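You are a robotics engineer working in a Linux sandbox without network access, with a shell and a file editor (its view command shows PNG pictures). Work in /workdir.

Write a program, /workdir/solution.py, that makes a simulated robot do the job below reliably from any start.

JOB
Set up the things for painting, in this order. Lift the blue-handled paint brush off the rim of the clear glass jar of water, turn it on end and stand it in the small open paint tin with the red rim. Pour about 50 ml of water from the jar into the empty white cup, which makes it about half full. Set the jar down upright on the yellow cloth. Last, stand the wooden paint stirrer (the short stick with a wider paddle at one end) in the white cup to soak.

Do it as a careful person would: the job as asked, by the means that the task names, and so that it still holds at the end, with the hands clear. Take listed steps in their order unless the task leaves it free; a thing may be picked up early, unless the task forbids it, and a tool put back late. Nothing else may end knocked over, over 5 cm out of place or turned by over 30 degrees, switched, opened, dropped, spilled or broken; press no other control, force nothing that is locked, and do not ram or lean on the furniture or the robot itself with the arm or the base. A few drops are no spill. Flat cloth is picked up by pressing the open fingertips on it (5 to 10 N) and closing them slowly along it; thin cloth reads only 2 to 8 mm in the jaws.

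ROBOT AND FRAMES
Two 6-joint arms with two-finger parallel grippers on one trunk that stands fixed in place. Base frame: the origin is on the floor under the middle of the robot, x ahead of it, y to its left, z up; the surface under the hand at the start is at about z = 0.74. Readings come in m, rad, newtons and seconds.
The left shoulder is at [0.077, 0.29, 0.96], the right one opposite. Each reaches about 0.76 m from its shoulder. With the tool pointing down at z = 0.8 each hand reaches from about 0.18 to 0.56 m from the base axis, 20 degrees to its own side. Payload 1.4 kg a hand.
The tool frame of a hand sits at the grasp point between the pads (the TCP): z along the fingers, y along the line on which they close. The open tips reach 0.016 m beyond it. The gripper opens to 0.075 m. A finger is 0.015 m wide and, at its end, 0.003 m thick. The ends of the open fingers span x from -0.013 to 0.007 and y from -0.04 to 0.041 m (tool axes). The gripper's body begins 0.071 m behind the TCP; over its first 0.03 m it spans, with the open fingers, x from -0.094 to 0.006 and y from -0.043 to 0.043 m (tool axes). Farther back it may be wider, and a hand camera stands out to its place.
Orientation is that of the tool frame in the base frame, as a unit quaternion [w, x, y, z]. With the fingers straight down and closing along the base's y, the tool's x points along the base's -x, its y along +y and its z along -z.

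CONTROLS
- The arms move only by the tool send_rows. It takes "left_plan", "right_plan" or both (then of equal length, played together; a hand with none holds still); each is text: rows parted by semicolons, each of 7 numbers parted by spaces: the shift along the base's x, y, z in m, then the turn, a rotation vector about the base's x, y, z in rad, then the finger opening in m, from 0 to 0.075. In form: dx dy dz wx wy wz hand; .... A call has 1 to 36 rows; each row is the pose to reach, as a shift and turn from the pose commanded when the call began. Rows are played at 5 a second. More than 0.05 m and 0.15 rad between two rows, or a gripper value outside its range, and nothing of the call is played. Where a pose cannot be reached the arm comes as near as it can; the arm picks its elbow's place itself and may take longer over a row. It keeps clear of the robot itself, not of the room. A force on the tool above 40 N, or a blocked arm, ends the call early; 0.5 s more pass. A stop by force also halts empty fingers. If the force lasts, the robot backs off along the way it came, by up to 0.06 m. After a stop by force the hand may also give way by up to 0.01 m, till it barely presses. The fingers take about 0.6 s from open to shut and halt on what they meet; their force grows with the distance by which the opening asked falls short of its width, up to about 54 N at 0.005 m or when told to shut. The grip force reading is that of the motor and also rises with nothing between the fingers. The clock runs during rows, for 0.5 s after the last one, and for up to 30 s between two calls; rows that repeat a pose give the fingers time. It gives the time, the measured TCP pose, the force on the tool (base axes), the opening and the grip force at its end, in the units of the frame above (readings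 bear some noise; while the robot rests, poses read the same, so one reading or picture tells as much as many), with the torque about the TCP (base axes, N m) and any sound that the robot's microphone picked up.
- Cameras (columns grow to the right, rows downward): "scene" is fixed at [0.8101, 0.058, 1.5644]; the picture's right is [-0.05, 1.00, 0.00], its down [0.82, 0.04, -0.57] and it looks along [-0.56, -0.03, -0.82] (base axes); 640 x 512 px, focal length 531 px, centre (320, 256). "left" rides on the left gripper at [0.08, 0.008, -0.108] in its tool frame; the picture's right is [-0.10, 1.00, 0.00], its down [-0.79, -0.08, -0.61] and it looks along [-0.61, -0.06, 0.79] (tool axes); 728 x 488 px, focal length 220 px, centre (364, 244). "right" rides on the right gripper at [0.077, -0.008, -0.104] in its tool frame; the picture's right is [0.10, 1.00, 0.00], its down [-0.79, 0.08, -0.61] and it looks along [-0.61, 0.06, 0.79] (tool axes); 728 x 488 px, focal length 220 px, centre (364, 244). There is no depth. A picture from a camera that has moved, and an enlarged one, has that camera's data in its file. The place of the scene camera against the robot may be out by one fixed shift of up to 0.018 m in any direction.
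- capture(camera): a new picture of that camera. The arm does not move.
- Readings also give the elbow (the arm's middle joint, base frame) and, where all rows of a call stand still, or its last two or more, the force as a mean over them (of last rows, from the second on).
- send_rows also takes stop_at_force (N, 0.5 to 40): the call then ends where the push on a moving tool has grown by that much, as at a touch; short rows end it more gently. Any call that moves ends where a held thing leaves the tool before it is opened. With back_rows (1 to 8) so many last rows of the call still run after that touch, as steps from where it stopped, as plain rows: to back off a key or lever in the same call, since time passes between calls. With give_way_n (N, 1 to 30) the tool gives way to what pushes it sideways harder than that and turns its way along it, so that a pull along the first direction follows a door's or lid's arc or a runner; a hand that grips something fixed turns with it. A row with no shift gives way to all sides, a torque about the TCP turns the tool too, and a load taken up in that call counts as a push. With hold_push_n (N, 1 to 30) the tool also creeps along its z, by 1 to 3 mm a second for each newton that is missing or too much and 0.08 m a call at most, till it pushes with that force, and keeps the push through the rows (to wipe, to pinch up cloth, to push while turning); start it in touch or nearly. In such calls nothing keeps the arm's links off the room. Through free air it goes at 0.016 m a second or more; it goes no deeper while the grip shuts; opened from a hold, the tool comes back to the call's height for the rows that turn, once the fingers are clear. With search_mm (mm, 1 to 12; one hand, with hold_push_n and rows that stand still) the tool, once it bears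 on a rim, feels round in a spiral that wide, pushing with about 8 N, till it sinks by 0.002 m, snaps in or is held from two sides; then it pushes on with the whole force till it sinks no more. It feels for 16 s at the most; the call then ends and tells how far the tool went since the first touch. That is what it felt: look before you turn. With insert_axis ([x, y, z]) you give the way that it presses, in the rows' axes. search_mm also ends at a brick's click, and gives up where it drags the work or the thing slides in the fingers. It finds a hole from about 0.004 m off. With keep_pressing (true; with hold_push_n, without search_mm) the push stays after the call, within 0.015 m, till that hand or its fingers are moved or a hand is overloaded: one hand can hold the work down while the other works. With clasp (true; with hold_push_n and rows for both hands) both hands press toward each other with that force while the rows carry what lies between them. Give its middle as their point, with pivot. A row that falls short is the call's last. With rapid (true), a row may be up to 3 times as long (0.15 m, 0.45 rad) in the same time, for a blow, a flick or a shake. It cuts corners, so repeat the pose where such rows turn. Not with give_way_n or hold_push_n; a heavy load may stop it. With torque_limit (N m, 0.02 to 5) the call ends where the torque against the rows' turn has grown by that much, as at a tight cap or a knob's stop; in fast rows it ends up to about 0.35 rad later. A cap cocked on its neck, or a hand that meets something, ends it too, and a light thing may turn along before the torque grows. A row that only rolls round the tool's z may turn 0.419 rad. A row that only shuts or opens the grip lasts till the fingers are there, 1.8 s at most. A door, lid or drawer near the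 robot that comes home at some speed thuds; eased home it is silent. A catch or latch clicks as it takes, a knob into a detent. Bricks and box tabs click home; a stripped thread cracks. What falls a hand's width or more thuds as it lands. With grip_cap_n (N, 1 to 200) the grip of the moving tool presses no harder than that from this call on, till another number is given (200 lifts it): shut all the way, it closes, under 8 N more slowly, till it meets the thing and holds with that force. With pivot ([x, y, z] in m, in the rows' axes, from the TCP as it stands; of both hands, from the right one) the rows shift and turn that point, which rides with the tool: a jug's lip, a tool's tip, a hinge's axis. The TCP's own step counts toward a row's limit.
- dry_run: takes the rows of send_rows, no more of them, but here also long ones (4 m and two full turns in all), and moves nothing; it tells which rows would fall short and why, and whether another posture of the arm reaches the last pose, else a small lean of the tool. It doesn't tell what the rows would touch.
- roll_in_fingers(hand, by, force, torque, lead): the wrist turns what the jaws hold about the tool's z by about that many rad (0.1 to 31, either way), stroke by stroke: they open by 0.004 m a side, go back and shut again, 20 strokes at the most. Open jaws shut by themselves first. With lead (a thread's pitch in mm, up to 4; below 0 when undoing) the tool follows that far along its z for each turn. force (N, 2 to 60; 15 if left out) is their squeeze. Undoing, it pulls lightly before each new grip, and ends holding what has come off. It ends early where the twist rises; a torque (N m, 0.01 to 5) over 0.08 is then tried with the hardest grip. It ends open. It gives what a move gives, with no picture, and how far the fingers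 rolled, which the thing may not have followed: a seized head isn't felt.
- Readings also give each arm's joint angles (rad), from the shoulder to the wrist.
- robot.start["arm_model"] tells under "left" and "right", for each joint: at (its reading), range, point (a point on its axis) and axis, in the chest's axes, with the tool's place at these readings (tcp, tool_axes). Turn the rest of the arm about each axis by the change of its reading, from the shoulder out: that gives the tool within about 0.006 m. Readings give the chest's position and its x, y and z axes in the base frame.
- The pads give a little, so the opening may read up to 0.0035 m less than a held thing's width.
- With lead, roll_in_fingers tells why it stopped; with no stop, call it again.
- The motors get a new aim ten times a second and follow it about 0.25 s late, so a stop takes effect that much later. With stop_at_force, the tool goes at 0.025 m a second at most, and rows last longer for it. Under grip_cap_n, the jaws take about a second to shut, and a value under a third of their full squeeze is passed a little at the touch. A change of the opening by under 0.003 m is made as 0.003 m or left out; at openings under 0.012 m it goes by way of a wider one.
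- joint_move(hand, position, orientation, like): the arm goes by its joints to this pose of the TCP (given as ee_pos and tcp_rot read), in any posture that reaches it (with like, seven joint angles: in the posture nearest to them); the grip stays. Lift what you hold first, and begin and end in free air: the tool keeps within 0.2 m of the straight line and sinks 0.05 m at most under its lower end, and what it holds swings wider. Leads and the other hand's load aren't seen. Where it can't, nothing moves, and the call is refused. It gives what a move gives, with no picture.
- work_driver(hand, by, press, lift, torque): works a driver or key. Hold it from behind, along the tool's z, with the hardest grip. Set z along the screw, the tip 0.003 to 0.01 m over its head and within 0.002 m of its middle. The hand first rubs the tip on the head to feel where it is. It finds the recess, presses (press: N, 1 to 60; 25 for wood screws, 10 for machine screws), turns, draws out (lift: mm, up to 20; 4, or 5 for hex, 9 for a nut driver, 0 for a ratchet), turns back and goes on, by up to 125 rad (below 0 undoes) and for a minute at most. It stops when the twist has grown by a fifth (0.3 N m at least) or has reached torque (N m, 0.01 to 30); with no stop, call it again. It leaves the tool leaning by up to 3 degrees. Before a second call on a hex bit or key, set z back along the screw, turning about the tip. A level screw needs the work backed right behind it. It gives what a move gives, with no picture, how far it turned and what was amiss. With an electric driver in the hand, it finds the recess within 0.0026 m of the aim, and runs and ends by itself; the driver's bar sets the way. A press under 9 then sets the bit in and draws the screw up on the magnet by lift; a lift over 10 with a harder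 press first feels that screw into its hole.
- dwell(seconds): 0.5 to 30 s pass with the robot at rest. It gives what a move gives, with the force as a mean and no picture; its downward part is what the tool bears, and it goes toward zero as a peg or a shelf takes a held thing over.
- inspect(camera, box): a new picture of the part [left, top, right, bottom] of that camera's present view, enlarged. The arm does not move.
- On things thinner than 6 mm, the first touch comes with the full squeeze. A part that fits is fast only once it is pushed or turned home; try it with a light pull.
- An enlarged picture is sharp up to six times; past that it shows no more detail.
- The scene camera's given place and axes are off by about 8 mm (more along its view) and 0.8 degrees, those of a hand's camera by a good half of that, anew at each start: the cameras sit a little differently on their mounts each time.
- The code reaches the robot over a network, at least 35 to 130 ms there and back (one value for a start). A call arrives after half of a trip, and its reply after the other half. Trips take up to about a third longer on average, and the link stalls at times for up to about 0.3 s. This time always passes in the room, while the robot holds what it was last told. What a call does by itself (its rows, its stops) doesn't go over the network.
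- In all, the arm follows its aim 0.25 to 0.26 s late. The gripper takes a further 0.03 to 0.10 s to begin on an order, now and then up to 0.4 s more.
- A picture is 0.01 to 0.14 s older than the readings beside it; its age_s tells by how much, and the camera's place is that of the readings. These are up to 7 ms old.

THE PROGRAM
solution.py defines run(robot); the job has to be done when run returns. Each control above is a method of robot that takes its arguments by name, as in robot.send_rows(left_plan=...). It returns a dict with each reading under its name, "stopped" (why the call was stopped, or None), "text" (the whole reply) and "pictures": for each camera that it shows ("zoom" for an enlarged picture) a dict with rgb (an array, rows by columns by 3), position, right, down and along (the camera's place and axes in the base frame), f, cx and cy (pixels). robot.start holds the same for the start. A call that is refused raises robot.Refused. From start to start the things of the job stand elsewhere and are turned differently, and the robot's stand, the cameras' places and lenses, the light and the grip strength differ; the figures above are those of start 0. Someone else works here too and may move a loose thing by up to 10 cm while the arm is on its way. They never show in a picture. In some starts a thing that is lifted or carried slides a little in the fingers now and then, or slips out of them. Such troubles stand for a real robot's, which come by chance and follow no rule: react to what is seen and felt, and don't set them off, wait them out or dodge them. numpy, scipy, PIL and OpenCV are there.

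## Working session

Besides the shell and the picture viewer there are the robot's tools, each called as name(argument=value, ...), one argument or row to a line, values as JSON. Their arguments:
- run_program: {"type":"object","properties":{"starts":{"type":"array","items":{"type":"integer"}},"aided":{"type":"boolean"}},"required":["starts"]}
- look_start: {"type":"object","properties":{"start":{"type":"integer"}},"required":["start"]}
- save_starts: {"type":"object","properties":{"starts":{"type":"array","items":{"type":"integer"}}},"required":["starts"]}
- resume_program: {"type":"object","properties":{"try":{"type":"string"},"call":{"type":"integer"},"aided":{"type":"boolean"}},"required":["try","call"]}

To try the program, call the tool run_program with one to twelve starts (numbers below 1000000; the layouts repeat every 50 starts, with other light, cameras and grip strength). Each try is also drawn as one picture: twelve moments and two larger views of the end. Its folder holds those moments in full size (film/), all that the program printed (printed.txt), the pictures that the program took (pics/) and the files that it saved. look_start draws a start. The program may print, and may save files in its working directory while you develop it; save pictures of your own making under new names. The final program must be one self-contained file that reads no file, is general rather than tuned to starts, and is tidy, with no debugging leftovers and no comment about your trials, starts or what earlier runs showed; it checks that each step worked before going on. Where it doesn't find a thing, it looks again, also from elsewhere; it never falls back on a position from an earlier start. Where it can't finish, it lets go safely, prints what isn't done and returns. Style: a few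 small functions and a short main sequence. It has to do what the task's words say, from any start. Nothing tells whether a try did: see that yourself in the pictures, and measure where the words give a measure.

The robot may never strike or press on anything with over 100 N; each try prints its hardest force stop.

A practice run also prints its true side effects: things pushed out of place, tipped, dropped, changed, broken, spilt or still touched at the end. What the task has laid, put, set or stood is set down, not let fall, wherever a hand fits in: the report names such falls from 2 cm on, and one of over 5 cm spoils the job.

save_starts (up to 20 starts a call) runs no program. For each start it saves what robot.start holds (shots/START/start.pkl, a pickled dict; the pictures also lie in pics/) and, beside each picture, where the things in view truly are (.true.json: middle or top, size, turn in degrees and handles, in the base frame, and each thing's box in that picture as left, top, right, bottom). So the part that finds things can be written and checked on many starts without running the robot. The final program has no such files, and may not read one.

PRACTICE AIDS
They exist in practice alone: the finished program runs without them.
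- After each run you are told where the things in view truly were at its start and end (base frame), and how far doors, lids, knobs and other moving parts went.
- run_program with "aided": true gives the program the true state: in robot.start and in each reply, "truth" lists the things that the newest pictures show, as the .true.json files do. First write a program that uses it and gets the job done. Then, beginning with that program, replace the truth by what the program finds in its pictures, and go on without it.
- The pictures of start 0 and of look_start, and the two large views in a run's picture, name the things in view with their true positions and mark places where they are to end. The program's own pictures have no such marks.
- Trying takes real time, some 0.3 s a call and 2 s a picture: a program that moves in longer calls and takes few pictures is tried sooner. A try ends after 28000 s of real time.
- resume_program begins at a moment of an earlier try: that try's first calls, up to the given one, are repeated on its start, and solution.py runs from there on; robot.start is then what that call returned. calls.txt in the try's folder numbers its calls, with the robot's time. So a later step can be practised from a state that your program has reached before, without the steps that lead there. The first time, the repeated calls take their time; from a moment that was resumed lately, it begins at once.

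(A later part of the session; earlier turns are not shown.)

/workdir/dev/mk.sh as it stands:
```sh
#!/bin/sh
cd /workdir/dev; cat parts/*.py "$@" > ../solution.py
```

View /workdir/runs/068_start221/film.png

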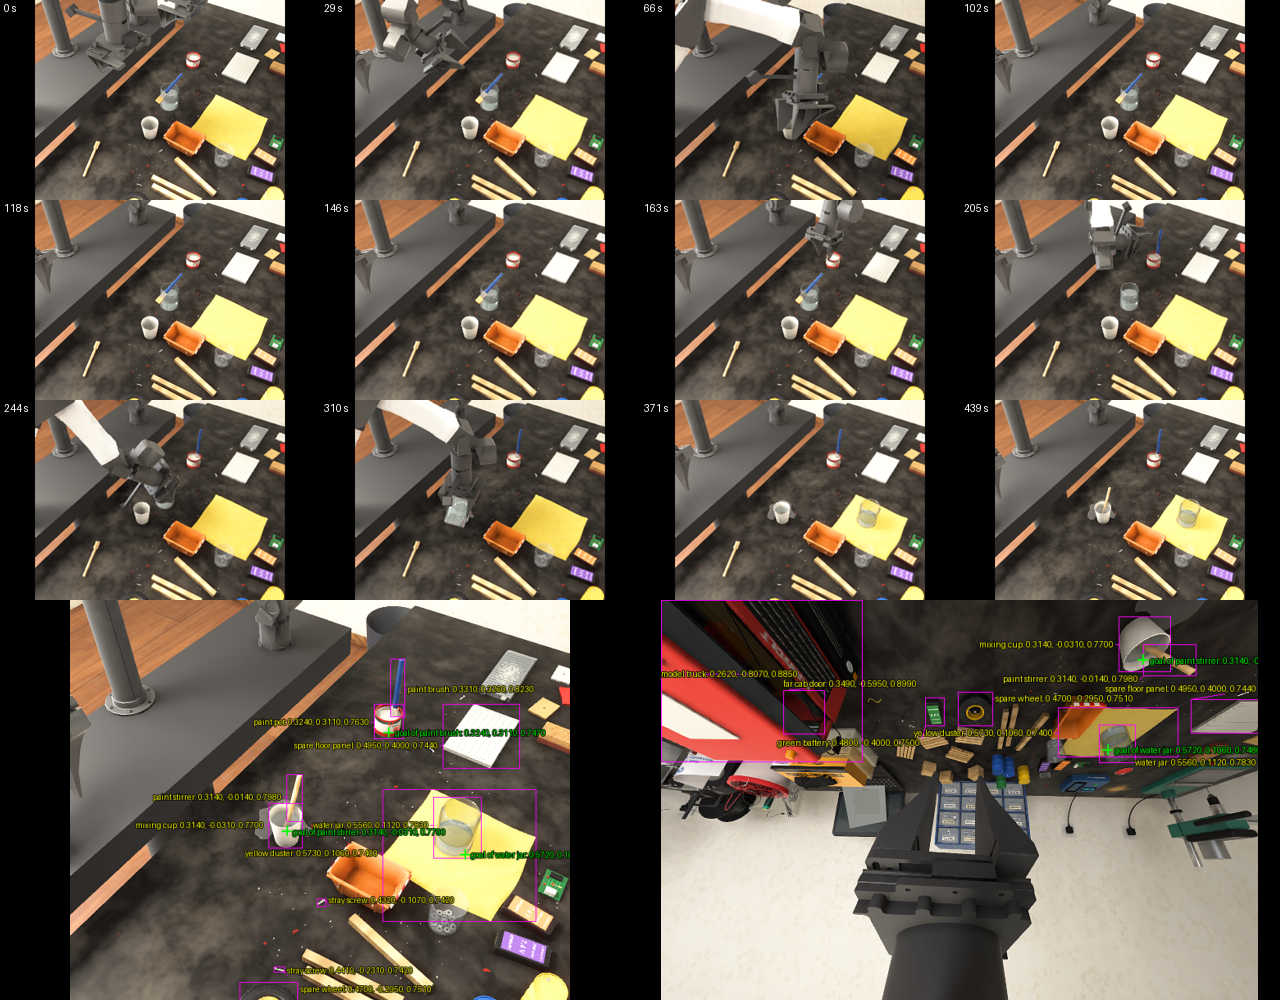

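```bash
cd /workdir; cat dev/pv.py; cat dev/dbg.py; sed -n '150,300p' runs/068_start221/calls.txt | cut -c1-110 | grep -v inspect
```

```text
import glob,sys,cv2,numpy as np
exec(open('/workdir/dev/lib.py').read())
run=glob.glob('/workdir/runs/'+sys.argv[2])[0]
calls=[l.split() for l in open(run+'/calls.txt')]
pics=sorted(glob.glob(run+'/pics/*.png'))[3:]
m=dict(zip([int(c[0]) for c in calls if c[-1] in('inspect','capture')],pics))
ims=[]
for k in eval('['+sys.argv[3]+']'):
    if k in m:
        im=cv2.imread(m[k]); cv2.putText(im,str(k),(5,30),0,1,(0,255,255),2); ims.append(im)
c=int(sys.argv[1]); w=min(1600//c,640); sheet(ims,c,size=(int(w*0.75),w))


# ===== debug wrapper
import pickle,time,traceback,os,builtins,copy
np.set_printoptions(precision=1,suppress=True,linewidth=200)
LOG=open('log.txt','w'); ST={'truth':{},'n':0,'views':[],'clock':0,'t0':time.time(),'calls':0}
def mem(): return '%dMB'%(__import__('resource').getrusage(0).ru_maxrss/1024)
def log(*a): builtins.print(' '.join(' '.join(['%.0f'%ST['clock']]+[str(x) for x in a]).replace('array','').replace('[ ','[').replace('np.float64','').split()),file=LOG,flush=True)
def print(*a,**k):
    log('PRINT',*a)
    if not str(a[0]).startswith(('done','each')): builtins.print(*a)
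NAMES={'cup':'mixing cup','tin':'paint pot','jar':'water jar','brush':'paint brush','stirrer':'paint stirrer'}
SH={s.name:s for s in (CUP,TIN,JAR,BRUSH,STIRRER)}
class Spy:
    def __init__(s,r): s.r=r; s.start=r.start; s.Refused=r.Refused
    def __getattr__(s,k):
        def f(**kw):
            ST['calls']+=1; r=getattr(s.r,k)(**kw); ST['clock']=r.get('clock',ST['clock']); ST['text']=r['text']
            for t in r.get('truth') or []: ST['truth'][t['name']]=t
            if r.get('stopped'): log('STOPPED',r['stopped'])
            if 'sound' in r or 'thud' in r['text']: log('SOUND',r.get('sound'))
            return r
        return f
_look=Rig.look
def look(self,arm=None,at=None,size=0.1):
    v=_look(self,arm,at,size); v.n=ST['n']; ST['n']+=1; v.cam=arm.name if arm else 'scene'
    if hasattr(self,'cal'):
        cv2.imwrite('v%03d.jpg'%v.n,np.clip(v.rgb[:,:,::-1],0,255).astype(np.uint8),[1,97]); v.meta=dict(n=v.n,lens=v.lens,pose=v.pose,cam=v.cam,clock=ST['clock']); ST['views'].append(v.meta)
    return v
Rig.look=look
_cert=certainty; _refine=refine; FITS=[]
def refine(views,shape,pose,about,spread):
    p=_refine(views,shape,pose,about,spread); FITS.append(dict(views=[v.n for v in views],shape=shape.name,prior=pose,about=about,spread=spread,pose=p,each=[0],tools=[a.pose() for a in ST['rig'].arms])); return p
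_prop=propped
def propped(views,shape,pose):
    p=_prop(views,shape,pose); FITS[-1]['pose']=p; return p
def certainty(views,shape,p):
    r=_cert(views,shape,p); t=ST['truth'].get(NAMES[shape.name]); f=[f for f in FITS if f['pose'] is p]
    if not f or len(views)<len(f[-1]['views']): return r
    f=f[-1]; sh,tu=gap(f['prior'],p); each=[_cert([v],shape,p) for v in views]; f.update(truth=t,each=[r[0]],seen=r[1])
    log('fit',shape.name,'v%d'%views[0].n,'%.2f/%.1f'%r,'('+' '.join('%s%.0f/%.0f'%(v.cam[0],100*e[0]*max(.6/max(e[1],.01),1),10*e[1]) for v,e in zip(views,each))+')','d',sh*1e3,'%.0f'%np.degrees(np.linalg.norm(tu)),'tilt %.0f'%np.degrees(np.arccos(np.clip(p[2,2],-1,1))),'err',(shape.middle(p)-t['centre'])*1e3 if t else '',t and t['tilt'],t and t['foot_top_z'][0])
    return r
_views=Bench.views
def views(self,*a):
    V=_views(self,*a)
    for v in V: cv2.imwrite('o%03d.png'%v.n,(v.open*255).astype(np.uint8)); v.meta['weight']=v.weight
    return V
Bench.views=views
def checkpoint(name,b):
    r=b.rig; arms=[{k:v for k,v in a.__dict__.items() if k!='robot'} for a in r.arms]
    for a in arms: a['held']=a['held'] and (a['held'][0].name,a['held'][1])
    pickle.dump(dict(arms=arms,rig={k:v for k,v in r.__dict__.items() if k in('pictures','casts','scene_errors','cal')},bench={k:v for k,v in b.__dict__.items() if k not in('rig','places')},places={s.name:p for s,p in b.places.items()},calls=ST['calls']),open('ck%d.pkl'%ST['calls'],'wb')); log('CHECKPOINT',name,ST['calls'],mem())
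def restore(robot,path):
    d=pickle.load(open(path,'rb')); r=Rig.__new__(Rig); r.__dict__.update(d['rig']); r.robot=robot; r.arms=[]; r.sightings=[]
    for a in d['arms']:
        x=Arm.__new__(Arm); x.__dict__.update(a); x.robot=robot; x.held=x.held and (SH[x.held[0]],x.held[1]); r.arms.append(x)
    b=Bench(r); b.__dict__.update(d['bench']); b.places={SH[k]:p for k,p in d['places'].items()}; ST['rig']=r; ST['calls']=d['calls']; return b
def wrap(name,owner=None,res=lambda r,*a:''):
    f=getattr(owner,name) if owner else globals()[name]
    def g(*a,**k):
        t=time.time(); r=f(*a,**k); log(name,'#%d'%ST.get('calls',0),res(r,*a),'(%.0fs)'%(time.time()-t)); return r
    setattr(owner,name,g) if owner else globals().__setitem__(name,g)
wrap('reach',Arm,lambda r,a,t,*_:(r,a.name,gap(a.pose(),t)[0]*1e3,'w%.1f'%(a.width*1e3)))
wrap('grip',Arm,lambda r,a,*_:'w%.1f'%(a.width*1e3))
wrap('touch_down',Arm,lambda r,a,*_:(r,(a.pose()@a.held[1] if a.held else a.pose())[:3,3]*1e3))
wrap('travel',None,lambda r,b,a,*_:(a.name,np.degrees(a.joints)))
wrap('best_stick_grasp',None,lambda r,*_:r[1] and (round(r[0],3),r[1].name,np.degrees(r[1].solve(r[2]))))
wrap('best_jar_grasp',None,lambda r,*_:(r[0].name,np.degrees(r[0].solve(r[1])),'down %.0f'%np.degrees(np.arcsin(-r[1][2,2]))))
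wrap('pick_up',None,lambda r,b,a,s,*_:checkpoint('holding '+s.name,b))
wrap('persist',None,lambda r,s,b:checkpoint('step',b))
wrap('survey',None,lambda r,*_:checkpoint('survey',r))
_cal=calibrate
def calibrate(rig):
    ST['rig']=rig; _cal(rig); rig.cal=True; log('calibrated #%d'%ST['calls'],mem(),'%.0fs'%(time.time()-ST['t0']),[len(s['pixels'][0]) for s in rig.sightings])
_run=run
def run(robot):
    try: experiment(Spy(robot)) if 'experiment' in globals() else _run(Spy(robot))
    except Exception: print(traceback.format_exc()[-330:])
    pickle.dump(dict(views=ST['views'],fits=FITS),open('dbg.pkl','wb')); log('end %.0fs'%(time.time()-ST['t0']),mem())
_send=Arm.send
def send(self,rows,**k):
    j0=self.joints; r=_send(self,rows,**k)
    if abs(self.joints-rows[-1]).max()>rad(4): log('SHORT',self.name,'from',np.degrees(j0),'mid',np.degrees(rows[len(rows)//2]),'want',np.degrees(rows[-1]),'got',np.degrees(self.joints),ST['text'][:300].replace('\n',' '))
    return r
Arm.send=send
def lip_log(b,arm,tag):
    P=arm.held_pose(); ax=P[:3,2]; d=unit(ax*(X+Y))
    low=unit(d-ax*(d@ax)); F=np.stack([d,np.cross(Z,d),Z])
    lip=P[:3,3]+ax*JAR.length+0.028*low-b.places[CUP][:3,3]-CUP.length*Z
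    tj,tc=ST['truth'].get('water jar'),ST['truth'].get('mixing cup')
    true=np.array(tj['centre'])+ax*JAR.length/2+0.028*low-np.array(tc['centre'])-CUP.length/2*Z if tj and tc else lip*0
    log('LIP',tag,'tilt %.1f'%np.degrees(np.arccos(P[2,2])),tj and tj['tilt'],'est',F@lip*1e3,'true',F@true*1e3)
_binit=Bench.__init__
def binit(self,rig): _binit(self,rig); ST['bench']=self
Bench.__init__=binit
_send2=Arm.send
def send2(self,rows,**k):
    r=_send2(self,rows,**k)
    if self.held and self.held[0] is JAR and self.held_pose()[2,2]<0.9: lip_log(ST['bench'],self,'%d rows'%len(rows))
    return r
Arm.send=send2
wrap('gauge',None,lambda r,*_:np.array(r).ravel()*np.tile([1,100],len(r)))
wrap('water_in_cup',None,lambda r,*_:(r,ST['n']))
wrap('stroke',None,lambda r,w,p:(round(w,1),round(p,1),np.degrees([r[0],r.max()]),len(r)))
wrap('on_cloth',Bench,lambda r,*_:r)
wrap('check_tilt',None,lambda r,b,a:lip_log(b,a,'checked'))
_bv=Bench.bare_votes
def bare_votes(self):
    r=_bv(self); np.savez_compressed('votes.npz',votes=r[0].astype(np.uint8),voters=r[1].astype(np.uint8)); return r
Bench.bare_votes=bare_votes
wrap('best_shift',None,lambda r,b,s,v:(r[0].name,'back',(s.length-(inv(b.places[s])@r[1])[2,3])*1e3,s.middle(r[2])*1e3))
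153 218.4 s capture
154 218.6 s capture
155 218.7 s capture
156 228.0 s send_rows
160 231.9 s send_rows
161 232.9 s send_rows
165 236.9 s send_rows
166 238.0 s send_rows
167 239.0 s send_rows
168 241.0 s send_rows
169 243.0 s send_rows
191 259.2 s send_rows
195 261.7 s send_rows
202 270.8 s send_rows
212 276.5 s send_rows
213 282.3 s send_rows
214 284.9 s dwell
215 289.7 s send_rows
216 292.0 s send_rows
223 297.5 s send_rows
227 299.7 s send_rows
234 309.8 s send_rows
244 315.9 s send_rows
245 320.4 s send_rows
246 323.0 s dwell
247 328.8 s send_rows
248 331.8 s send_rows
255 333.9 s capture
256 334.0 s capture
257 334.1 s capture
258 339.6 s send_rows
259 344.2 s send_rows
266 349.8 s send_rows
267 350.8 s send_rows
268 351.9 s send_rows
269 352.9 s send_rows
270 353.9 s send_rows
271 354.9 s send_rows
272 356.6 s send_rows
273 358.2 s send_rows
274 360.4 s send_rows
275 366.7 s send_rows
286 375.8 s send_rows
289 378.8 s send_rows
292 382.6 s send_rows
293 383.6 s send_rows
294 385.4 s send_rows
295 386.5 s send_rows
296 387.5 s send_rows
297 388.5 s send_rows
298 389.5 s send_rows
299 391.3 s send_rows
300 393.1 s send_rows
```

```bash
cd /workdir/dev; sed -n '168,255p' ../runs/068_start221/calls.txt | awk '{printf "%s:%s ", $1, substr($4,1,4)}'; python3 pv.py 4 068_start221 '196,197,198,199,200,201,203,204,205,206,207,208,209,210,211,217'
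```

```text
168:send 169:send 170:insp 171:insp 172:insp 173:insp 174:insp 175:insp 176:insp 177:insp 178:insp 179:insp 180:insp 181:insp 182:insp 183:insp 184:insp 185:insp 186:insp 187:insp 188:insp 189:insp 190:insp 191:send 192:insp 193:insp 194:insp 195:send 196:insp 197:insp 198:insp 199:insp 200:insp 201:insp 202:send 203:insp 204:insp 205:insp 206:insp 207:insp 208:insp 209:insp 210:insp 211:insp 212:send 213:send 214:dwel 215:send 216:send 217:insp 218:insp 219:insp 220:insp 221:insp 222:insp 223:send 224:insp 225:insp 226:insp 227:send 228:insp 229:insp 230:insp 231:insp 232:insp 233:insp 234:send 235:insp 236:insp 237:insp 238:insp 239:insp 240:insp 241:insp 242:insp 243:insp 244:send 245:send 246:dwel 247:send 248:send 249:insp 250:insp 251:insp 252:insp 253:insp 254:insp 255:capt 
```

View /workdir/dev/m0.png

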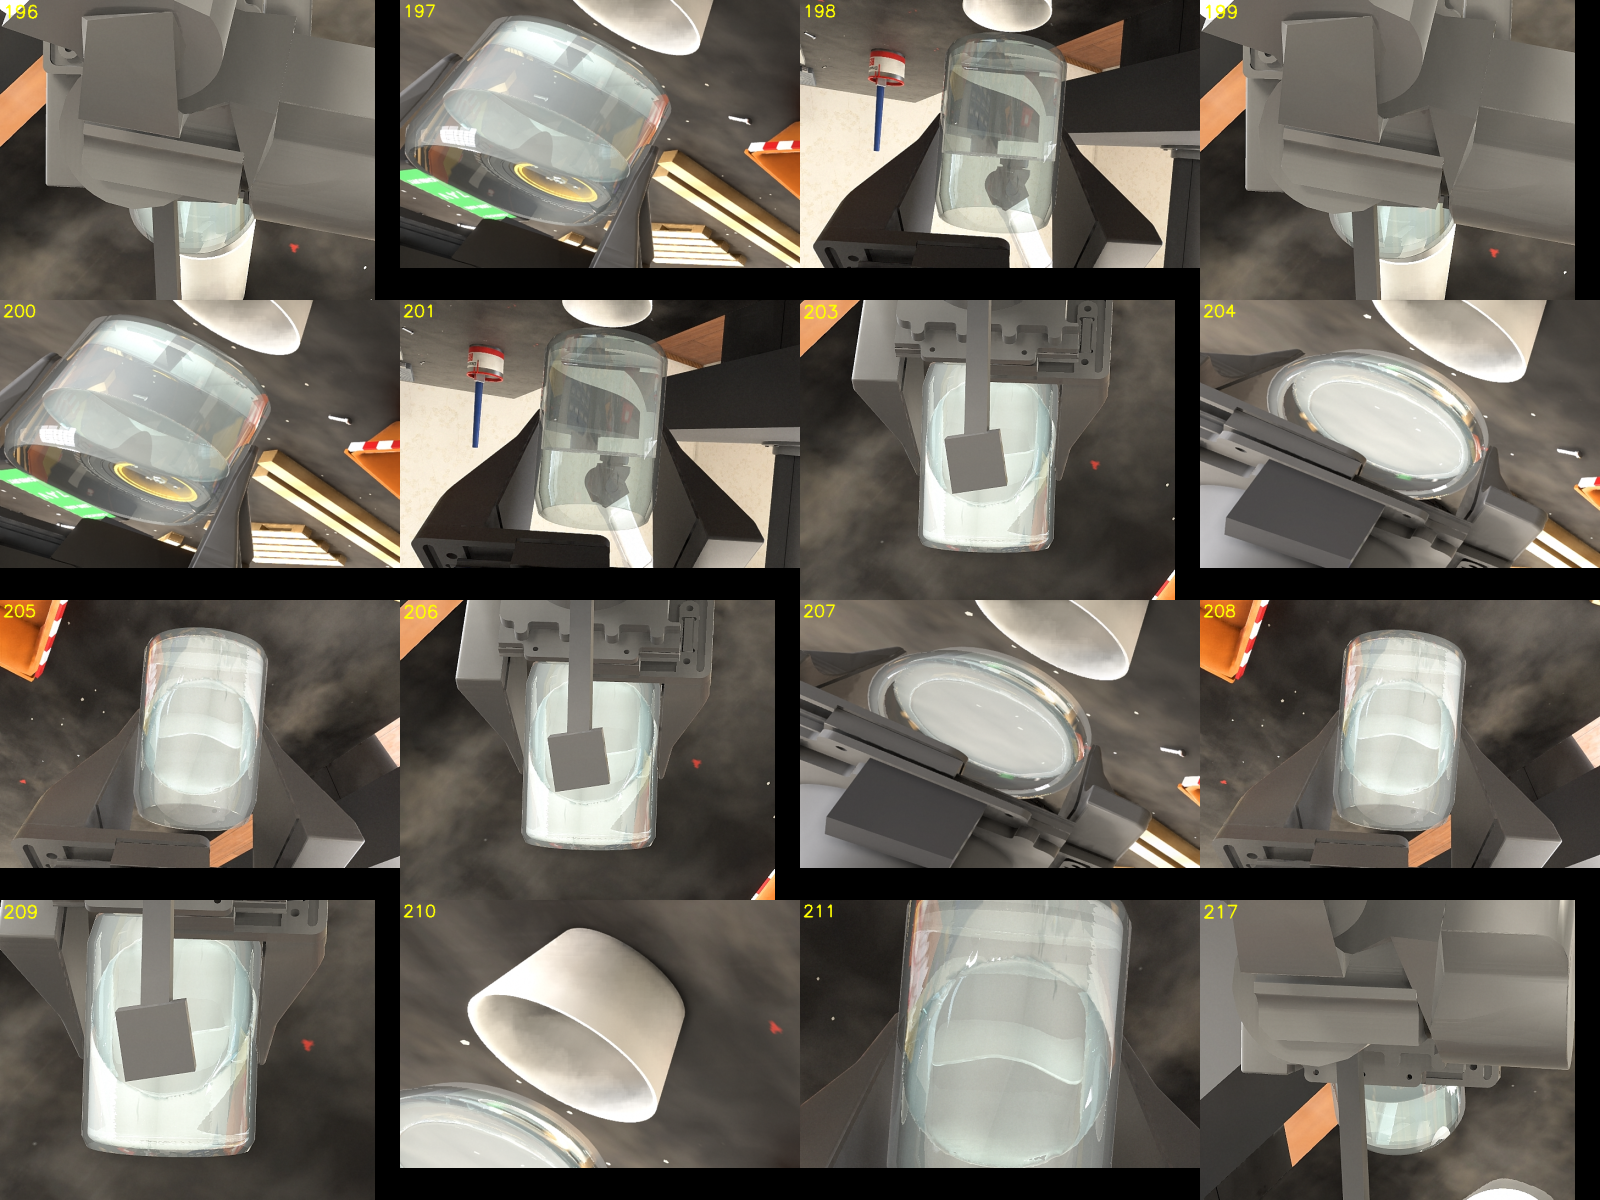

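View /workdir/runs/068_start229/film.png

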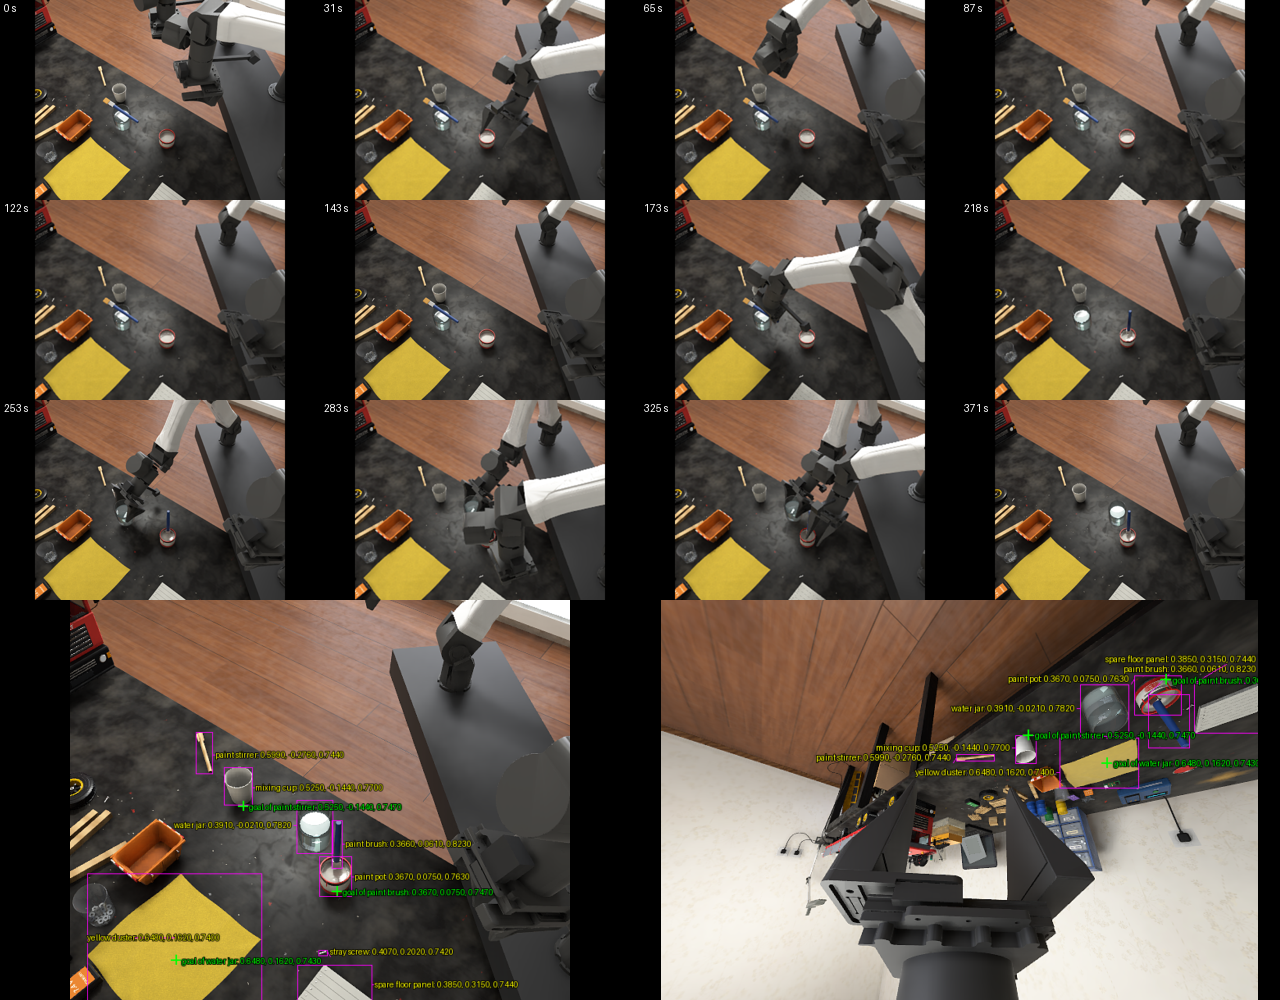

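```bash
cd /workdir/dev; ./mk.sh dbg.py
```

```text
(no output)
```

run_program(
  starts=[221,229],
  aided=true,
)

```text
start 221: the program ran to its end; ended at 399 s after 288 calls; force stops 0; side effects: none; picture: runs/069_start221/film.png
truly, at the start (base frame, m): paint brush middle [0.356, 0.071, 0.83], turned -90.0 degrees; paint pot middle [0.322, 0.309, 0.763], turned 75.0 degrees; water jar middle [0.355, 0.07, 0.782], turned -90.0 degrees; mixing cup middle [0.369, -0.07, 0.77], turned -44.0 degrees; yellow duster middle [0.573, 0.106, 0.74], its own corners [[0.473, 0.21, 0.741], [0.467, 0.012, 0.741], [0.666, 0.006, 0.742], [0.672, 0.203, 0.741]], 100% lying open; paint stirrer middle [0.271, -0.242, 0.744], turned 111.0 degrees; stray screw middle [0.432, -0.107, 0.742], turned -106.0 degrees; model skip middle [0.48, -0.045, 0.763], turned 0.0 degrees; stray screw middle [0.441, -0.231, 0.742], turned 20.0 degrees; spare wheel middle [0.47, -0.295, 0.751], turned -90.0 degrees; model timber middle [0.535, -0.188, 0.747], turned -85.0 degrees; model timber middle [0.56, -0.125, 0.747], turned -104.0 degrees; spare floor panel middle [0.495, 0.4, 0.744], turned -90.0 degrees; model timber middle [0.55, -0.21, 0.747], turned -86.0 degrees; cup of nuts middle [0.605, -0.035, 0.77], turned -90.0 degrees
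truly, at the end (base frame, m): paint brush middle [0.33, 0.325, 0.823], turned -108.0 degrees; paint pot middle [0.323, 0.31, 0.763], turned 76.0 degrees; water jar middle [0.569, 0.112, 0.783], turned -135.0 degrees; mixing cup middle [0.373, -0.067, 0.77], turned -44.0 degrees; yellow duster middle [0.573, 0.106, 0.74], its own corners [[0.473, 0.21, 0.741], [0.467, 0.012, 0.741], [0.666, 0.006, 0.742], [0.672, 0.203, 0.741]], 100% lying open; paint stirrer middle [0.374, -0.05, 0.797], turned -96.0 degrees; far cab door middle [0.349, -0.595, 0.899], turned to 0.0 degrees (shut 0.0, open 80.0); spare wheel middle [0.47, -0.295, 0.751], turned -90.0 degrees; stray screw middle [0.441, -0.231, 0.742], turned 20.0 degrees; model truck middle [0.262, -0.807, 0.885], turned -90.0 degrees; green battery middle [0.48, -0.4, 0.75], turned -86.0 degrees; spare floor panel middle [0.495, 0.4, 0.744], turned -90.0 degrees; stray screw middle [0.432, -0.107, 0.742], turned -106.0 degrees
truly, parts that move: far cab door turns from 0 (shut) to 80 (open) degrees: 0 at the start, 0 to 0 on the way, 0 at the end; near cab door turns from 0 (shut) to 80 (open) degrees: 0 at the start, 0 to 0 on the way, 0 at the end
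the cup holds about 50 ml

start 229: the program ran to its end; ended at 408 s after 340 calls; force stops 0; side effects: none; picture: runs/069_start229/film.png
truly, at the start (base frame, m): paint brush middle [0.52, -0.016, 0.83], turned -45.0 degrees; paint pot middle [0.37, 0.079, 0.763], turned -39.0 degrees; water jar middle [0.52, -0.017, 0.782], turned -45.0 degrees; mixing cup middle [0.525, -0.144, 0.77], turned 130.0 degrees; yellow duster middle [0.648, 0.162, 0.74], its own corners [[0.504, 0.165, 0.741], [0.64, 0.021, 0.741], [0.785, 0.157, 0.742], [0.649, 0.301, 0.741]], 100% lying open; paint stirrer middle [0.599, -0.276, 0.744], turned -78.0 degrees; stray screw middle [0.407, 0.202, 0.742], turned 10.0 degrees; stray screw middle [0.262, 0.323, 0.742], turned -66.0 degrees; spare floor panel middle [0.385, 0.315, 0.744], turned -45.0 degrees
truly, at the end (base frame, m): paint brush middle [0.367, 0.059, 0.823], turned 90.0 degrees; paint pot middle [0.368, 0.076, 0.763], turned -39.0 degrees; water jar middle [0.592, 0.162, 0.783], turned -60.0 degrees; mixing cup middle [0.526, -0.144, 0.77], turned 130.0 degrees; yellow duster middle [0.648, 0.162, 0.74], its own corners [[0.504, 0.165, 0.741], [0.64, 0.021, 0.741], [0.785, 0.157, 0.742], [0.649, 0.3, 0.741]], 100% lying open; paint stirrer middle [0.537, -0.157, 0.798], turned 137.0 degrees; stray screw middle [0.262, 0.323, 0.742], turned -66.0 degrees; spare floor panel middle [0.385, 0.315, 0.744], turned -45.0 degrees; loading ramp middle [0.207, 0.458, 0.746], turned -45.0 degrees; plywood bracket blank middle [0.332, 0.481, 0.742], turned -58.0 degrees; stray screw middle [0.407, 0.202, 0.742], turned 10.0 degrees; sanding block middle [0.435, 0.456, 0.753], turned 43.0 degrees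; red bracket blank middle [0.307, 0.559, 0.742], turned -21.0 degrees; white bracket blank middle [0.23, 0.583, 0.742], turned -45.0 degrees; drill switch middle [0.418, 0.552, 0.754], turned to -0.0 degrees (shut 0.0, open 24.0); drill chuck middle [0.437, 0.649, 0.861], turned to 0.0 degrees (shut 0.0, open 360.0)
truly, parts that move: drill switch turns from 0 (shut) to 24 (open) degrees: -0 at the start, -0 to -0 on the way, -0 at the end; drill chuck turns from 0 (shut) to 360 (open) degrees: 0 at the start, 0 to 0 on the way, 0 at the end; charger start button slides from 0 (shut) to 2 (open) mm: -0 at the start, -0 to -0 on the way, -0 at the end
the cup holds about 48 ml
the cup is not where it was; trying again
```

```bash
cd /workdir; grep "fit cup\|PRINT" runs/069_start229/log.txt | cut -c1-150 | awk '!s[$4]++ || /PRINT/' ; echo; grep "fit cup\|LIP\|gauge\|stroke\|PRINT\|best_jar" runs/069_start221/log.txt | cut -c1-150
```

```text
87 fit cup v37 0.87/3.0 (s83/10 l90/10 r97/10) d [0.1 1.3 0. ] 0 tilt 0 err [-5.9 -2.7 0. ] 0 0.74
87 fit cup v40 0.33/3.0 (s38/10 l26/10 r19/10) d [0.5 1.1 0. ] 0 tilt 0 err [-10. 130.6 0. ] 0 0.74
87 fit cup v43 0.38/2.8 (s39/10 l45/8 r28/10) d [1.8 -2.6 0. ] 0 tilt 0 err [241.8 224.4 0. ] 0 0.74
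87 fit cup v46 0.21/2.6 (s30/7 l13/10 r5/9) d [-1. 1.7 0. ] 0 tilt 0 err [-118. 420.7 0. ] 0 0.74
225 PRINT done: stand the brush in the tin
225 fit cup v116 0.86/2.9 (s85/10 l90/9 r88/10) d [0.1 -0.2 0. ] 0 tilt 0 err [-5.8 -2.8 0. ] 0 0.74
255 fit cup v134 0.61/1.2 (s26/0 l84/6 r56/5) d [0.8 -2.9 0. ] 0 tilt 0 err [-5.1 -5.7 0. ] 0 0.74
263 fit cup v137 0.90/2.4 (s82/7 l94/7 r94/10) d [-1.1 -0. 0. ] 0 tilt 0 err [-6.1 -3.8 0. ] 0 0.74
275 fit cup v152 0.93/1.1 (s94/5 l87/3 r93/3) d [0.6 -0.3 0. ] 0 tilt 0 err [-5.6 -4. 0. ] 0 0.74
297 PRINT the cup holds about 48 ml
297 PRINT done: pour 50 ml of water into the cup
325 PRINT done: set the jar on the cloth
325 fit cup v176 0.87/2.9 (s85/10 l88/9 r97/10) d [-0.2 0.7 0. ] 0 tilt 0 err [-5.8 -3.1 0. ] 0 0.74
364 fit cup v191 0.41/1.3 (s8/4 l92/9 r0/0) d [3.7 -6.1 0. ] 0 tilt 0 err [-2.2 -9.3 0. ] 0 0.74
364 fit cup v197 0.39/1.3 (s5/4 l92/9 r0/0) d [1.5 0.1 0. ] 0 tilt 0 err [-1.5 -9.9 0. ] 0 0.74
364 fit cup v200 0.17/1.6 (s0/0 l0/10 r28/6) d [-0.8 0.8 0. ] 0 tilt 0 err [-68.3 -61.7 0. ] 0 0.74
364 fit cup v203 0.08/2.1 (s7/7 l10/9 r11/5) d [2.3 0.7 0. ] 0 tilt 0 err [33.8 10.2 0. ] 0 0.74
364 fit cup v206 0.14/1.9 (s0/0 l2/10 r20/9) d [3. 3.8 0. ] 0 tilt 0 err [-99. -69.2 0. ] 0 0.74
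364 PRINT the cup is not where it was; trying again
364 fit cup v209 0.70/1.0 (s5/1 l92/9 r0/0) d [4. -6.6 0. ] 0 tilt 0 err [-1.9 -9.9 0. ] 0 0.74
374 fit cup v215 0.70/1.0 (s5/1 l92/9 r0/0) d [0.1 0.1 0. ] 0 tilt 0 err [-1.8 -9.7 0. ] 0 0.74
378 fit cup v221 0.69/1.0 (s4/1 l91/9 r0/0) d [-0. 0. 0.] 0 tilt 0 err [-1.8 -9.7 0. ] 0 0.74
402 fit cup v224 0.82/2.8 (s79/9 l81/9 r96/9) d [-3.1 6.4 0. ] 0 tilt 0 err [-5.9 -3.2 0. ] 0 0.74
402 PRINT done: stand the stirrer in the cup
402 fit cup v236 0.81/2.8 (s79/9 l79/9 r93/9) d [-0.1 0.1 0. ] 0 tilt 0 err [-6. -3.2 0. ] 0 0.74

88 fit cup v35 0.97/3.0 (s98/10 l90/10 r99/10) d [1.2 -1.6 0. ] 0 tilt 0 err [1.2 1.4 0. ] 0 0.74
88 fit cup v35 0.97/3.0 (s98/10 l90/10 r99/10) d [1.4 -1.7 0. ] 0 tilt 0 err [1.4 1.3 0. ] 0 0.74
88 fit cup v38 0.58/3.0 (s60/10 l56/10 r53/10) d [0.1 0.1 0. ] 0 tilt 0 err [237.1 36.1 0. ] 0 0.74
88 fit cup v38 0.58/3.0 (s60/10 l56/10 r53/10) d [0.1 -0.1 0. ] 0 tilt 0 err [237.1 35.9 0. ] 0 0.74
88 fit cup v41 0.30/3.0 (s32/10 l18/10 r33/10) d [-0.2 1.2 0. ] 0 tilt 0 err [-12.2 133.2 0. ] 0 0.74
88 fit cup v41 0.30/3.0 (s32/10 l19/10 r33/10) d [-0.3 0.8 0. ] 0 tilt 0 err [-12.3 132.8 0. ] 0 0.74
88 fit cup v44 0.31/3.0 (s41/10 l6/10 r16/10) d [-0.2 1.2 0. ] 0 tilt 0 err [160.3 410.7 0. ] 0 0.74
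88 fit cup v44 0.31/3.0 (s41/10 l7/10 r16/10) d [-0.3 1.2 0. ] 0 tilt 0 err [160.2 410.7 0. ] 0 0.74
229 PRINT done: stand the brush in the tin
229 fit cup v104 0.98/3.0 (s98/10 l96/10 r99/10) d [0.1 0.2 0. ] 0 tilt 0 err [1.4 1.5 0. ] 0 0.74
229 fit cup v104 0.98/3.0 (s98/10 l96/10 r99/10) d [0.3 -0.1 0. ] 0 tilt 0 err [1.7 1.2 0. ] 0 0.74
229 gauge #153 [133.3 40.7 134. 40.8 133.3 52.6] (14s)
229 best_jar_grasp #156 ('right', ([48.6, 36.1, 123.6, -30.6, -8.8, -7.4]), 'down 37') (4s)
258 fit cup v122 0.97/1.1 (s99/10 l33/1) d [0.5 -0.6 0. ] 0 tilt 0 err [2.2 0.6 0. ] 0 0.74
258 fit cup v122 0.97/1.1 (s99/10 l32/1) d [0.6 -0.7 0. ] 0 tilt 0 err [2.3 0.4 0. ] 0 0.74
265 fit cup v124 0.95/2.3 (s98/4 l89/10 r95/8) d [0.8 -0.6 0. ] 0 tilt 0 err [3. 0. 0.] 0 0.74
265 fit cup v124 0.95/2.3 (s98/4 l89/10 r95/8) d [0.8 -0.7 0. ] 0 tilt 0 err [3. -0.1 0. ] 0 0.74
267 gauge #181 [46.5 0. 133.3 38.6 132.6 44.4] (18s)
267 stroke #181 ((133.3), 50, ([48.6, 71. ]), 25) (0s)
276 LIP 23 rows tilt 46.6 47 est [6. -0.1 46.8] true [4.5 0.2 45.8]
276 LIP checked tilt 46.6 47 est [6.3 -0.1 46.3] true [5.5 -0.1 45.8]
276 fit cup v139 0.91/1.1 (s79/1 l94/10 r0/0) d [-6.9 3.7 0. ] 0 tilt 0 err [-3.9 3.7 0. ] 0 0.74
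276 fit cup v139 0.91/1.1 (s76/1 l94/10 r0/0) d [-7. 3.7 0. ] 0 tilt 0 err [-4. 3.7 0. ] 0 0.74
282 LIP 3 rows tilt 48.6 49 est [2.5 1.1 38.5] true [5.7 7. 38.1]
287 LIP 26 rows tilt 42.6 43 est [3.4 -0.3 50.7] true [7.3 5.2 50.3]
297 gauge #198 [56.7 2.8 83.4 59.1] (4s)
297 PRINT the cup holds about 50 ml
297 PRINT done: pour 50 ml of water into the cup
329 PRINT done: set the jar on the cloth
329 fit cup v162 0.87/3.0 (s98/10 l33/10 r98/10) d [5.9 -3.3 0. ] 0 tilt 0 err [1.9 0.4 0. ] 0 0.74
329 fit cup v162 0.87/3.0 (s98/10 l33/10 r99/10) d [6. -3.3 0. ] 0 tilt 0 err [2.1 0.4 0. ] 0 0.74
360 fit cup v173 0.83/2.0 (s98/10 l24/10) d [0.2 0. 0. ] 0 tilt 0 err [2.2 0.5 0. ] 0 0.74
360 fit cup v173 0.83/2.0 (s98/10 l24/10) d [0.2 0.2 0. ] 0 tilt 0 err [2.2 0.6 0. ] 0 0.74
367 fit cup v178 0.83/1.9 (s98/10 l23/10) d [0.3 -0.3 0. ] 0 tilt 0 err [2.4 0.3 0. ] 0 0.74
367 fit cup v178 0.83/1.9 (s98/10 l23/10) d [0.3 -0.4 0. ] 0 tilt 0 err [2.4 0.2 0. ] 0 0.74
395 fit cup v180 0.85/2.9 (s98/9 l23/9 r94/10) d [3.5 2.9 0. ] 0 tilt 0 err [2. 0.1 0. ] 0 0.74
395 fit cup v180 0.85/2.9 (s98/9 l23/9 r94/10) d [3.4 2.8 0. ] 0 tilt 0 err [1.9 0.1 0. ] 0 0.74
395 PRINT done: stand the stirrer in the cup
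395 fit cup v190 0.85/2.8 (s98/9 l22/9 r99/9) d [-0.1 0.1 0. ] 0 tilt 0 err [1.8 0.2 0. ] 0 0.74
395 fit cup v190 0.86/2.8 (s98/9 l22/9 r99/9) d [-0.1 0.1 0. ] 0 tilt 0 err [1.9 0.2 0. ] 0 0.74
```

```bash
cd /workdir/dev; sed -n '150,353p' ../runs/068_start229/calls.txt | awk '{printf "%s:%s ", $1, substr($4,1,2)}'; cat show.py
```

```text
150:se 151:in 152:in 153:in 154:in 155:in 156:in 157:in 158:in 159:in 160:in 161:in 162:in 163:in 164:in 165:in 166:ca 167:ca 168:ca 169:se 170:in 171:in 172:in 173:se 174:in 175:in 176:in 177:se 178:se 179:se 180:se 181:se 182:in 183:in 184:in 185:in 186:in 187:in 188:in 189:in 190:in 191:in 192:in 193:in 194:in 195:in 196:in 197:in 198:in 199:in 200:in 201:in 202:in 203:in 204:in 205:in 206:in 207:in 208:in 209:in 210:ca 211:ca 212:ca 213:in 214:in 215:in 216:in 217:in 218:in 219:in 220:in 221:se 222:in 223:in 224:in 225:in 226:in 227:in 228:in 229:in 230:in 231:in 232:in 233:in 234:in 235:in 236:in 237:in 238:in 239:ca 240:ca 241:ca 242:in 243:in 244:in 245:in 246:in 247:in 248:in 249:in 250:in 251:in 252:se 253:in 254:in 255:in 256:in 257:in 258:in 259:in 260:in 261:in 262:in 263:in 264:ca 265:ca 266:ca 267:in 268:in 269:in 270:in 271:in 272:in 273:se 274:se 275:in 276:in 277:in 278:in 279:in 280:in 281:in 282:in 283:in 284:in 285:in 286:in 287:in 288:in 289:in 290:in 291:in 292:in 293:ca 294:ca 295:ca 296:in 297:in 298:in 299:in 300:in 301:in 302:in 303:in 304:in 305:in 306:se 307:se 308:in 309:in 310:in 311:in 312:in 313:in 314:in 315:in 316:in 317:in 318:in 319:in 320:in 321:in 322:in 323:in 324:in 325:ca 326:ca 327:ca 328:in 329:in 330:in 331:in 332:in 333:in 334:in 335:in 336:in 337:in 338:in 339:se 340:se 341:in 342:in 343:in 344:se 345:se 346:se 347:se 348:se 349:se 350:se 351:se 352:se 353:se exec(open('/workdir/dev/lib.py').read())
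ims=[]
for a in sys.argv[2:]:
    r,ns=a.split(':'); ims+=Run(r).show(eval('['+ns+']'),not os.environ.get('PLAIN'))
c=int(sys.argv[1]); w=min(1600//c,640); sheet(ims,c,size=(int(w*0.75),w))
```

```bash
cd /workdir/dev; python3 pv.py 4 068_start229 '151,152,153,182,183,184,185,186,187,195,196,197,222,223,224,225,226,227,253,254'; nproc; uptime
```

```text
2
 06:31:10 up 21:21,  0 users,  load average: 0.01, 0.09, 0.23
```

View /workdir/dev/m0.png

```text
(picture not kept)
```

```bash
cd /workdir/dev; cat lib.py; cat base.py | head -20; cat fake.py | head -40
```

```text
import glob,pickle,json,time,sys,os
exec(''.join(open(f).read() for f in sorted(glob.glob('/workdir/dev/parts/*.py'))))
np.set_printoptions(precision=2,suppress=True,linewidth=200)
def tool(az,down,roll=0): return spin(2,rad(az))@spin(1,rad(90+down))@spin(2,rad(roll))
def dv(d):
    v=View({'rgb':d['rgb'],'f':1,'cx':0,'cy':0},d['pose']); v.lens=d['lens']; return v
def bgr(v): return np.clip(v.rgb[:,:,::-1],0,255).astype(np.uint8).copy()
def sheet(ims,cols,name='m0.png',size=None):
    h,w=size or (max(i.shape[0] for i in ims),max(i.shape[1] for i in ims)); rows=(len(ims)+cols-1)//cols
    S=np.zeros((rows*h,cols*w,3),np.uint8)
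    for k,i in enumerate(ims):
        if size: f=min(h/i.shape[0],w/i.shape[1]); i=cv2.resize(i,(int(i.shape[1]*f),int(i.shape[0]*f)),interpolation=cv2.INTER_AREA)
        S[k//cols*h:k//cols*h+i.shape[0],k%cols*w:k%cols*w+i.shape[1]]=i
    cv2.imwrite('/workdir/dev/'+name,S)
def draw(im,v,shape,pose,col=(0,255,0),k=1):
    foot,axis=pose[:3,3],pose[:3,2]
    ac=unit(np.cross(v.eye-foot,axis)); B=np.stack([axis,ac,np.cross(axis,ac)])
    for p,n,t in shape.edges:
        for u in v.project(foot+p@B): cv2.circle(im,(int(round((u[0]+.5)*k*4-2)),int(round((u[1]+.5)*k*4-2))),5,col,-1,cv2.LINE_AA,2)
    return im

def truth(s,cam='scene'):
    d=json.load(open(glob.glob(f'/workdir/shots/{s}/pics/*{cam}.true.json')[0])); d=d if isinstance(d,list) else d.get('things',d)
    return {t['name']:t for t in d}
def startview(s,cam='scene'):
    p=pickle.load(open(f'/workdir/shots/{s}/start.pkl','rb'))['pictures'][cam]; return View(p,stated_pose(p),colour_cast(View(p,stated_pose(p))))
NAMES={'cup':'mixing cup','tin':'paint pot','jar':'water jar','brush':'paint brush','stirrer':'paint stirrer'}
SH={s.name:s for s in (CUP,TIN,JAR,BRUSH,STIRRER)}
class Run:
    def __init__(s,name):
        s.dir=glob.glob(f'/workdir/runs/{name}')[0]; d=pickle.load(open(s.dir+'/dbg.pkl','rb')); s.meta={v['n']:v for v in d['views']}; s.fits=d['fits']
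    def view(s,n):
        m=s.meta[n]; v=dv(dict(rgb=cv2.imread(s.dir+'/v%03d.jpg'%n)[:,:,::-1],pose=m['pose'],lens=m['lens'])); v.cam=m['cam']; v.weight=m.get('weight',1); o=cv2.imread(s.dir+'/o%03d.png'%n,0) if os.path.exists(s.dir+'/o%03d.png'%n) else None; v.open=v.open if o is None else o.astype(np.float32)/255; return v
    def show(s,ns,over=True):
        out=[]
        for n in ns:
            v=s.view(n); im=bgr(v); im=cv2.drawContours(im,cv2.findContours((v.open==0).astype(np.uint8),cv2.RETR_LIST,2)[0],-1,(255,0,255),1) if over else im; F=[f for f in s.fits if n in f['views']]
            if F and over: f=max(F,key=lambda f:max(f['each'])); draw(im,v,SH[f['shape']],f['pose'])
            cv2.putText(im,'%d %s'%(n,v.cam),(5,30),0,1,(0,255,255),2); out.append(im)
        return out
import numpy as np, pickle, time
import cv2
from scipy.spatial.transform import Rotation as Rot

SIDE = {'left': -1.0, 'right': 1.0}
Q_LO = np.array([-2.58, -1.53, 0.035, -1.535, -1.535, -2.059])
Q_HI = np.array([3.01, 2.05, 3.05, 1.535, 1.535, 2.059])
WRIST_TO_TCP = np.array([0.044, 0.0, 0.1663])
def rx(a): c,s=np.cos(a),np.sin(a); return np.array([[1,0,0],[0,c,-s],[0,s,c]])
def ry(a): c,s=np.cos(a),np.sin(a); return np.array([[c,0,s],[0,1,0],[-s,0,c]])
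def rz(a): c,s=np.cos(a),np.sin(a); return np.array([[c,-s,0],[s,c,0],[0,0,1]])
def qmine(hand, q7):
    s=SIDE[hand]; return np.array([s*q7[0],q7[1],q7[3],q7[4],s*(q7[5]-np.pi/2),s*q7[6]])
def chain(hand,q):
    b=np.array([0.06,-0.3*SIDE[hand],0.96]); R0=rz(q[0])
    S=b+R0@[0.02,0,0]; R1=R0@ry(q[1]); E=S+R1@[0,0,0.264]
    R2=R1@ry(q[2]); P=E+R2@[-0.06,0,0.245]; R3=R2@ry(q[3]); W=P+R3@[0,0,0.074]
    R4=R3@rx(q[4]); R=R4@rz(q[5])
    return [b,S,E,P,W,W],[R0,R1,R2,R3,R4,R]
def fk(hand,q):
# offline planner test on the saved layouts
exec(open('/workdir/dev/lib.py').read())
class R: pass
def world(s):
    r=R(); r.start=pickle.load(open(f'/workdir/shots/{s}/start.pkl','rb')); rig=Rig(r); T=truth(s); b=Bench(rig)
    for a in rig.arms:
        a.joints=PARK*a.mirror()
        def follow(path,speed=1,a=a):
            assert np.isfinite(path).all(); a.joints=path[-1]; a.last=path
        a.follow=follow
    for sh in (CUP,TIN,JAR): b.places[sh]=frame(T[NAMES[sh.name]]['centre'][:2]+[BENCH])
    c=T['paint brush']; b.places[BRUSH]=lying(BRUSH,c['centre'],rad(c['yaw']))
    c=T['paint stirrer']; b.places[STIRRER]=lying(STIRRER,c['centre'],rad(c['yaw']))
    if b.places[BRUSH][1,2]<0: b.places[BRUSH]=lying(BRUSH,T['paint brush']['centre'],rad(T['paint brush']['yaw']+180))
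    near=np.full(PLAN.shape[:2],1.0)
    for n,t in T.items():
        if n not in NAMES.values() and 'size' in t:
            L=apply(inv(frame(t['centre'])@spin(2,rad(t['yaw']))),PLAN); near=np.minimum(near,np.hypot(*[np.maximum(abs(L[...,k])-t['size'][k]/2,0) for k in(0,1)]))
    b.clutter=near
    c=T['yellow duster']['centre']; P=PLAN[::10,::10]; ins=0.1-np.linalg.norm((P-c)[...,:2],axis=-1); b.cloth=P[ins>.048],ins[ins>.048]
    return b
def go(b,a,goal):
    travel(b,a,goal); return room(b,a,a.last,a.opening,a.held).min()*1e3
def stick(b,st,ve):
    pre=''; val,a,g=best_stick_grasp(b,st,ve)
    if val<0.008:
        a,g,rest=best_shift(b,st,ve); a.opening=0.034; pre='SHIFT(%.0f)%s %.0f '%(val*1e3,a.name[0],merit(b,a,approach(g),0.034,spare=[st]).min()*1e3); go(b,a,backed(g,0.08)); a.held=st,inv(g)@b.places.pop(st); a.joints=a.solve(raised(g,0.04))
        pre+='(%.0f) '%go(b,a,tool_for(a,raised(rest,0.04))); a.held=None; b.places[st]=rest; go(b,a,a.links(PARK*a.mirror())[-1]); val,a,g=best_stick_grasp(b,st,ve)
    a.opening=0.034; m=merit(b,a,approach(g),0.034,spare=[st]).min()
    r1=go(b,a,backed(g,0.08)); a.held=st,inv(g)@b.places.pop(st); a.joints=a.solve(raised(g,0.04))
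    v,P=best_stance(b,a,*a.held,ve); r2=go(b,a,tool_for(a,raised(P[0],0.01))); t=tool_for(a,P[-1]); a.joints=a.solve(backed(t,0.07)); a.held=None
    b.places[st]=P[-1]; r3=go(b,a,a.links(PARK*a.mirror())[-1])
    return pre+f"{a.name[0]} r{np.degrees(np.arcsin(g[2,1])):.0f} sl{np.degrees(np.arccos(-g[2,2])):.0f} {m*1e3:.0f}/{v*1e3:.0f} ({min(r1,r2,r3):.0f})"
def jar(b):
    a,g=best_jar_grasp(b); a.opening=OPEN; m=merit(b,a,approach(g),OPEN,spare=[JAR]).min(); hd=np.degrees(np.arctan2(g[1,2],g[0,2]))
    r1=go(b,a,backed(g,0.08)); a.held=JAR,inv(g)@b.places.pop(JAR); a.joints=a.solve(raised(g,0.04))
    v,h=best_pour(b,a,a.held[1],a.pose()); r2=go(b,a,tool_for(a,pouring(b.places[CUP],h,0)))
    w,p=best_on_cloth(b,a,a.held[1],a.pose()); r3=go(b,a,tool_for(a,raised(p,0.04))); a.joints=a.solve(backed(tool_for(a,p),0.07)); a.held=None; b.places[JAR]=p
    r4=go(b,a,a.links(PARK*a.mirror())[-1])
    return f"{a.name[0]} dn{np.degrees(np.arcsin(-g[2,2])):.0f}{'f' if g[2,0]>0 else ''} hd{hd:.0f},{np.degrees(h[0]):.0f},{np.degrees(h[1]):.0f} {m*1e3:.0f}/{v*1e3:.0f}/{w*1e3:.0f} ({min(r1,r2,r3,r4):.0f})"
```

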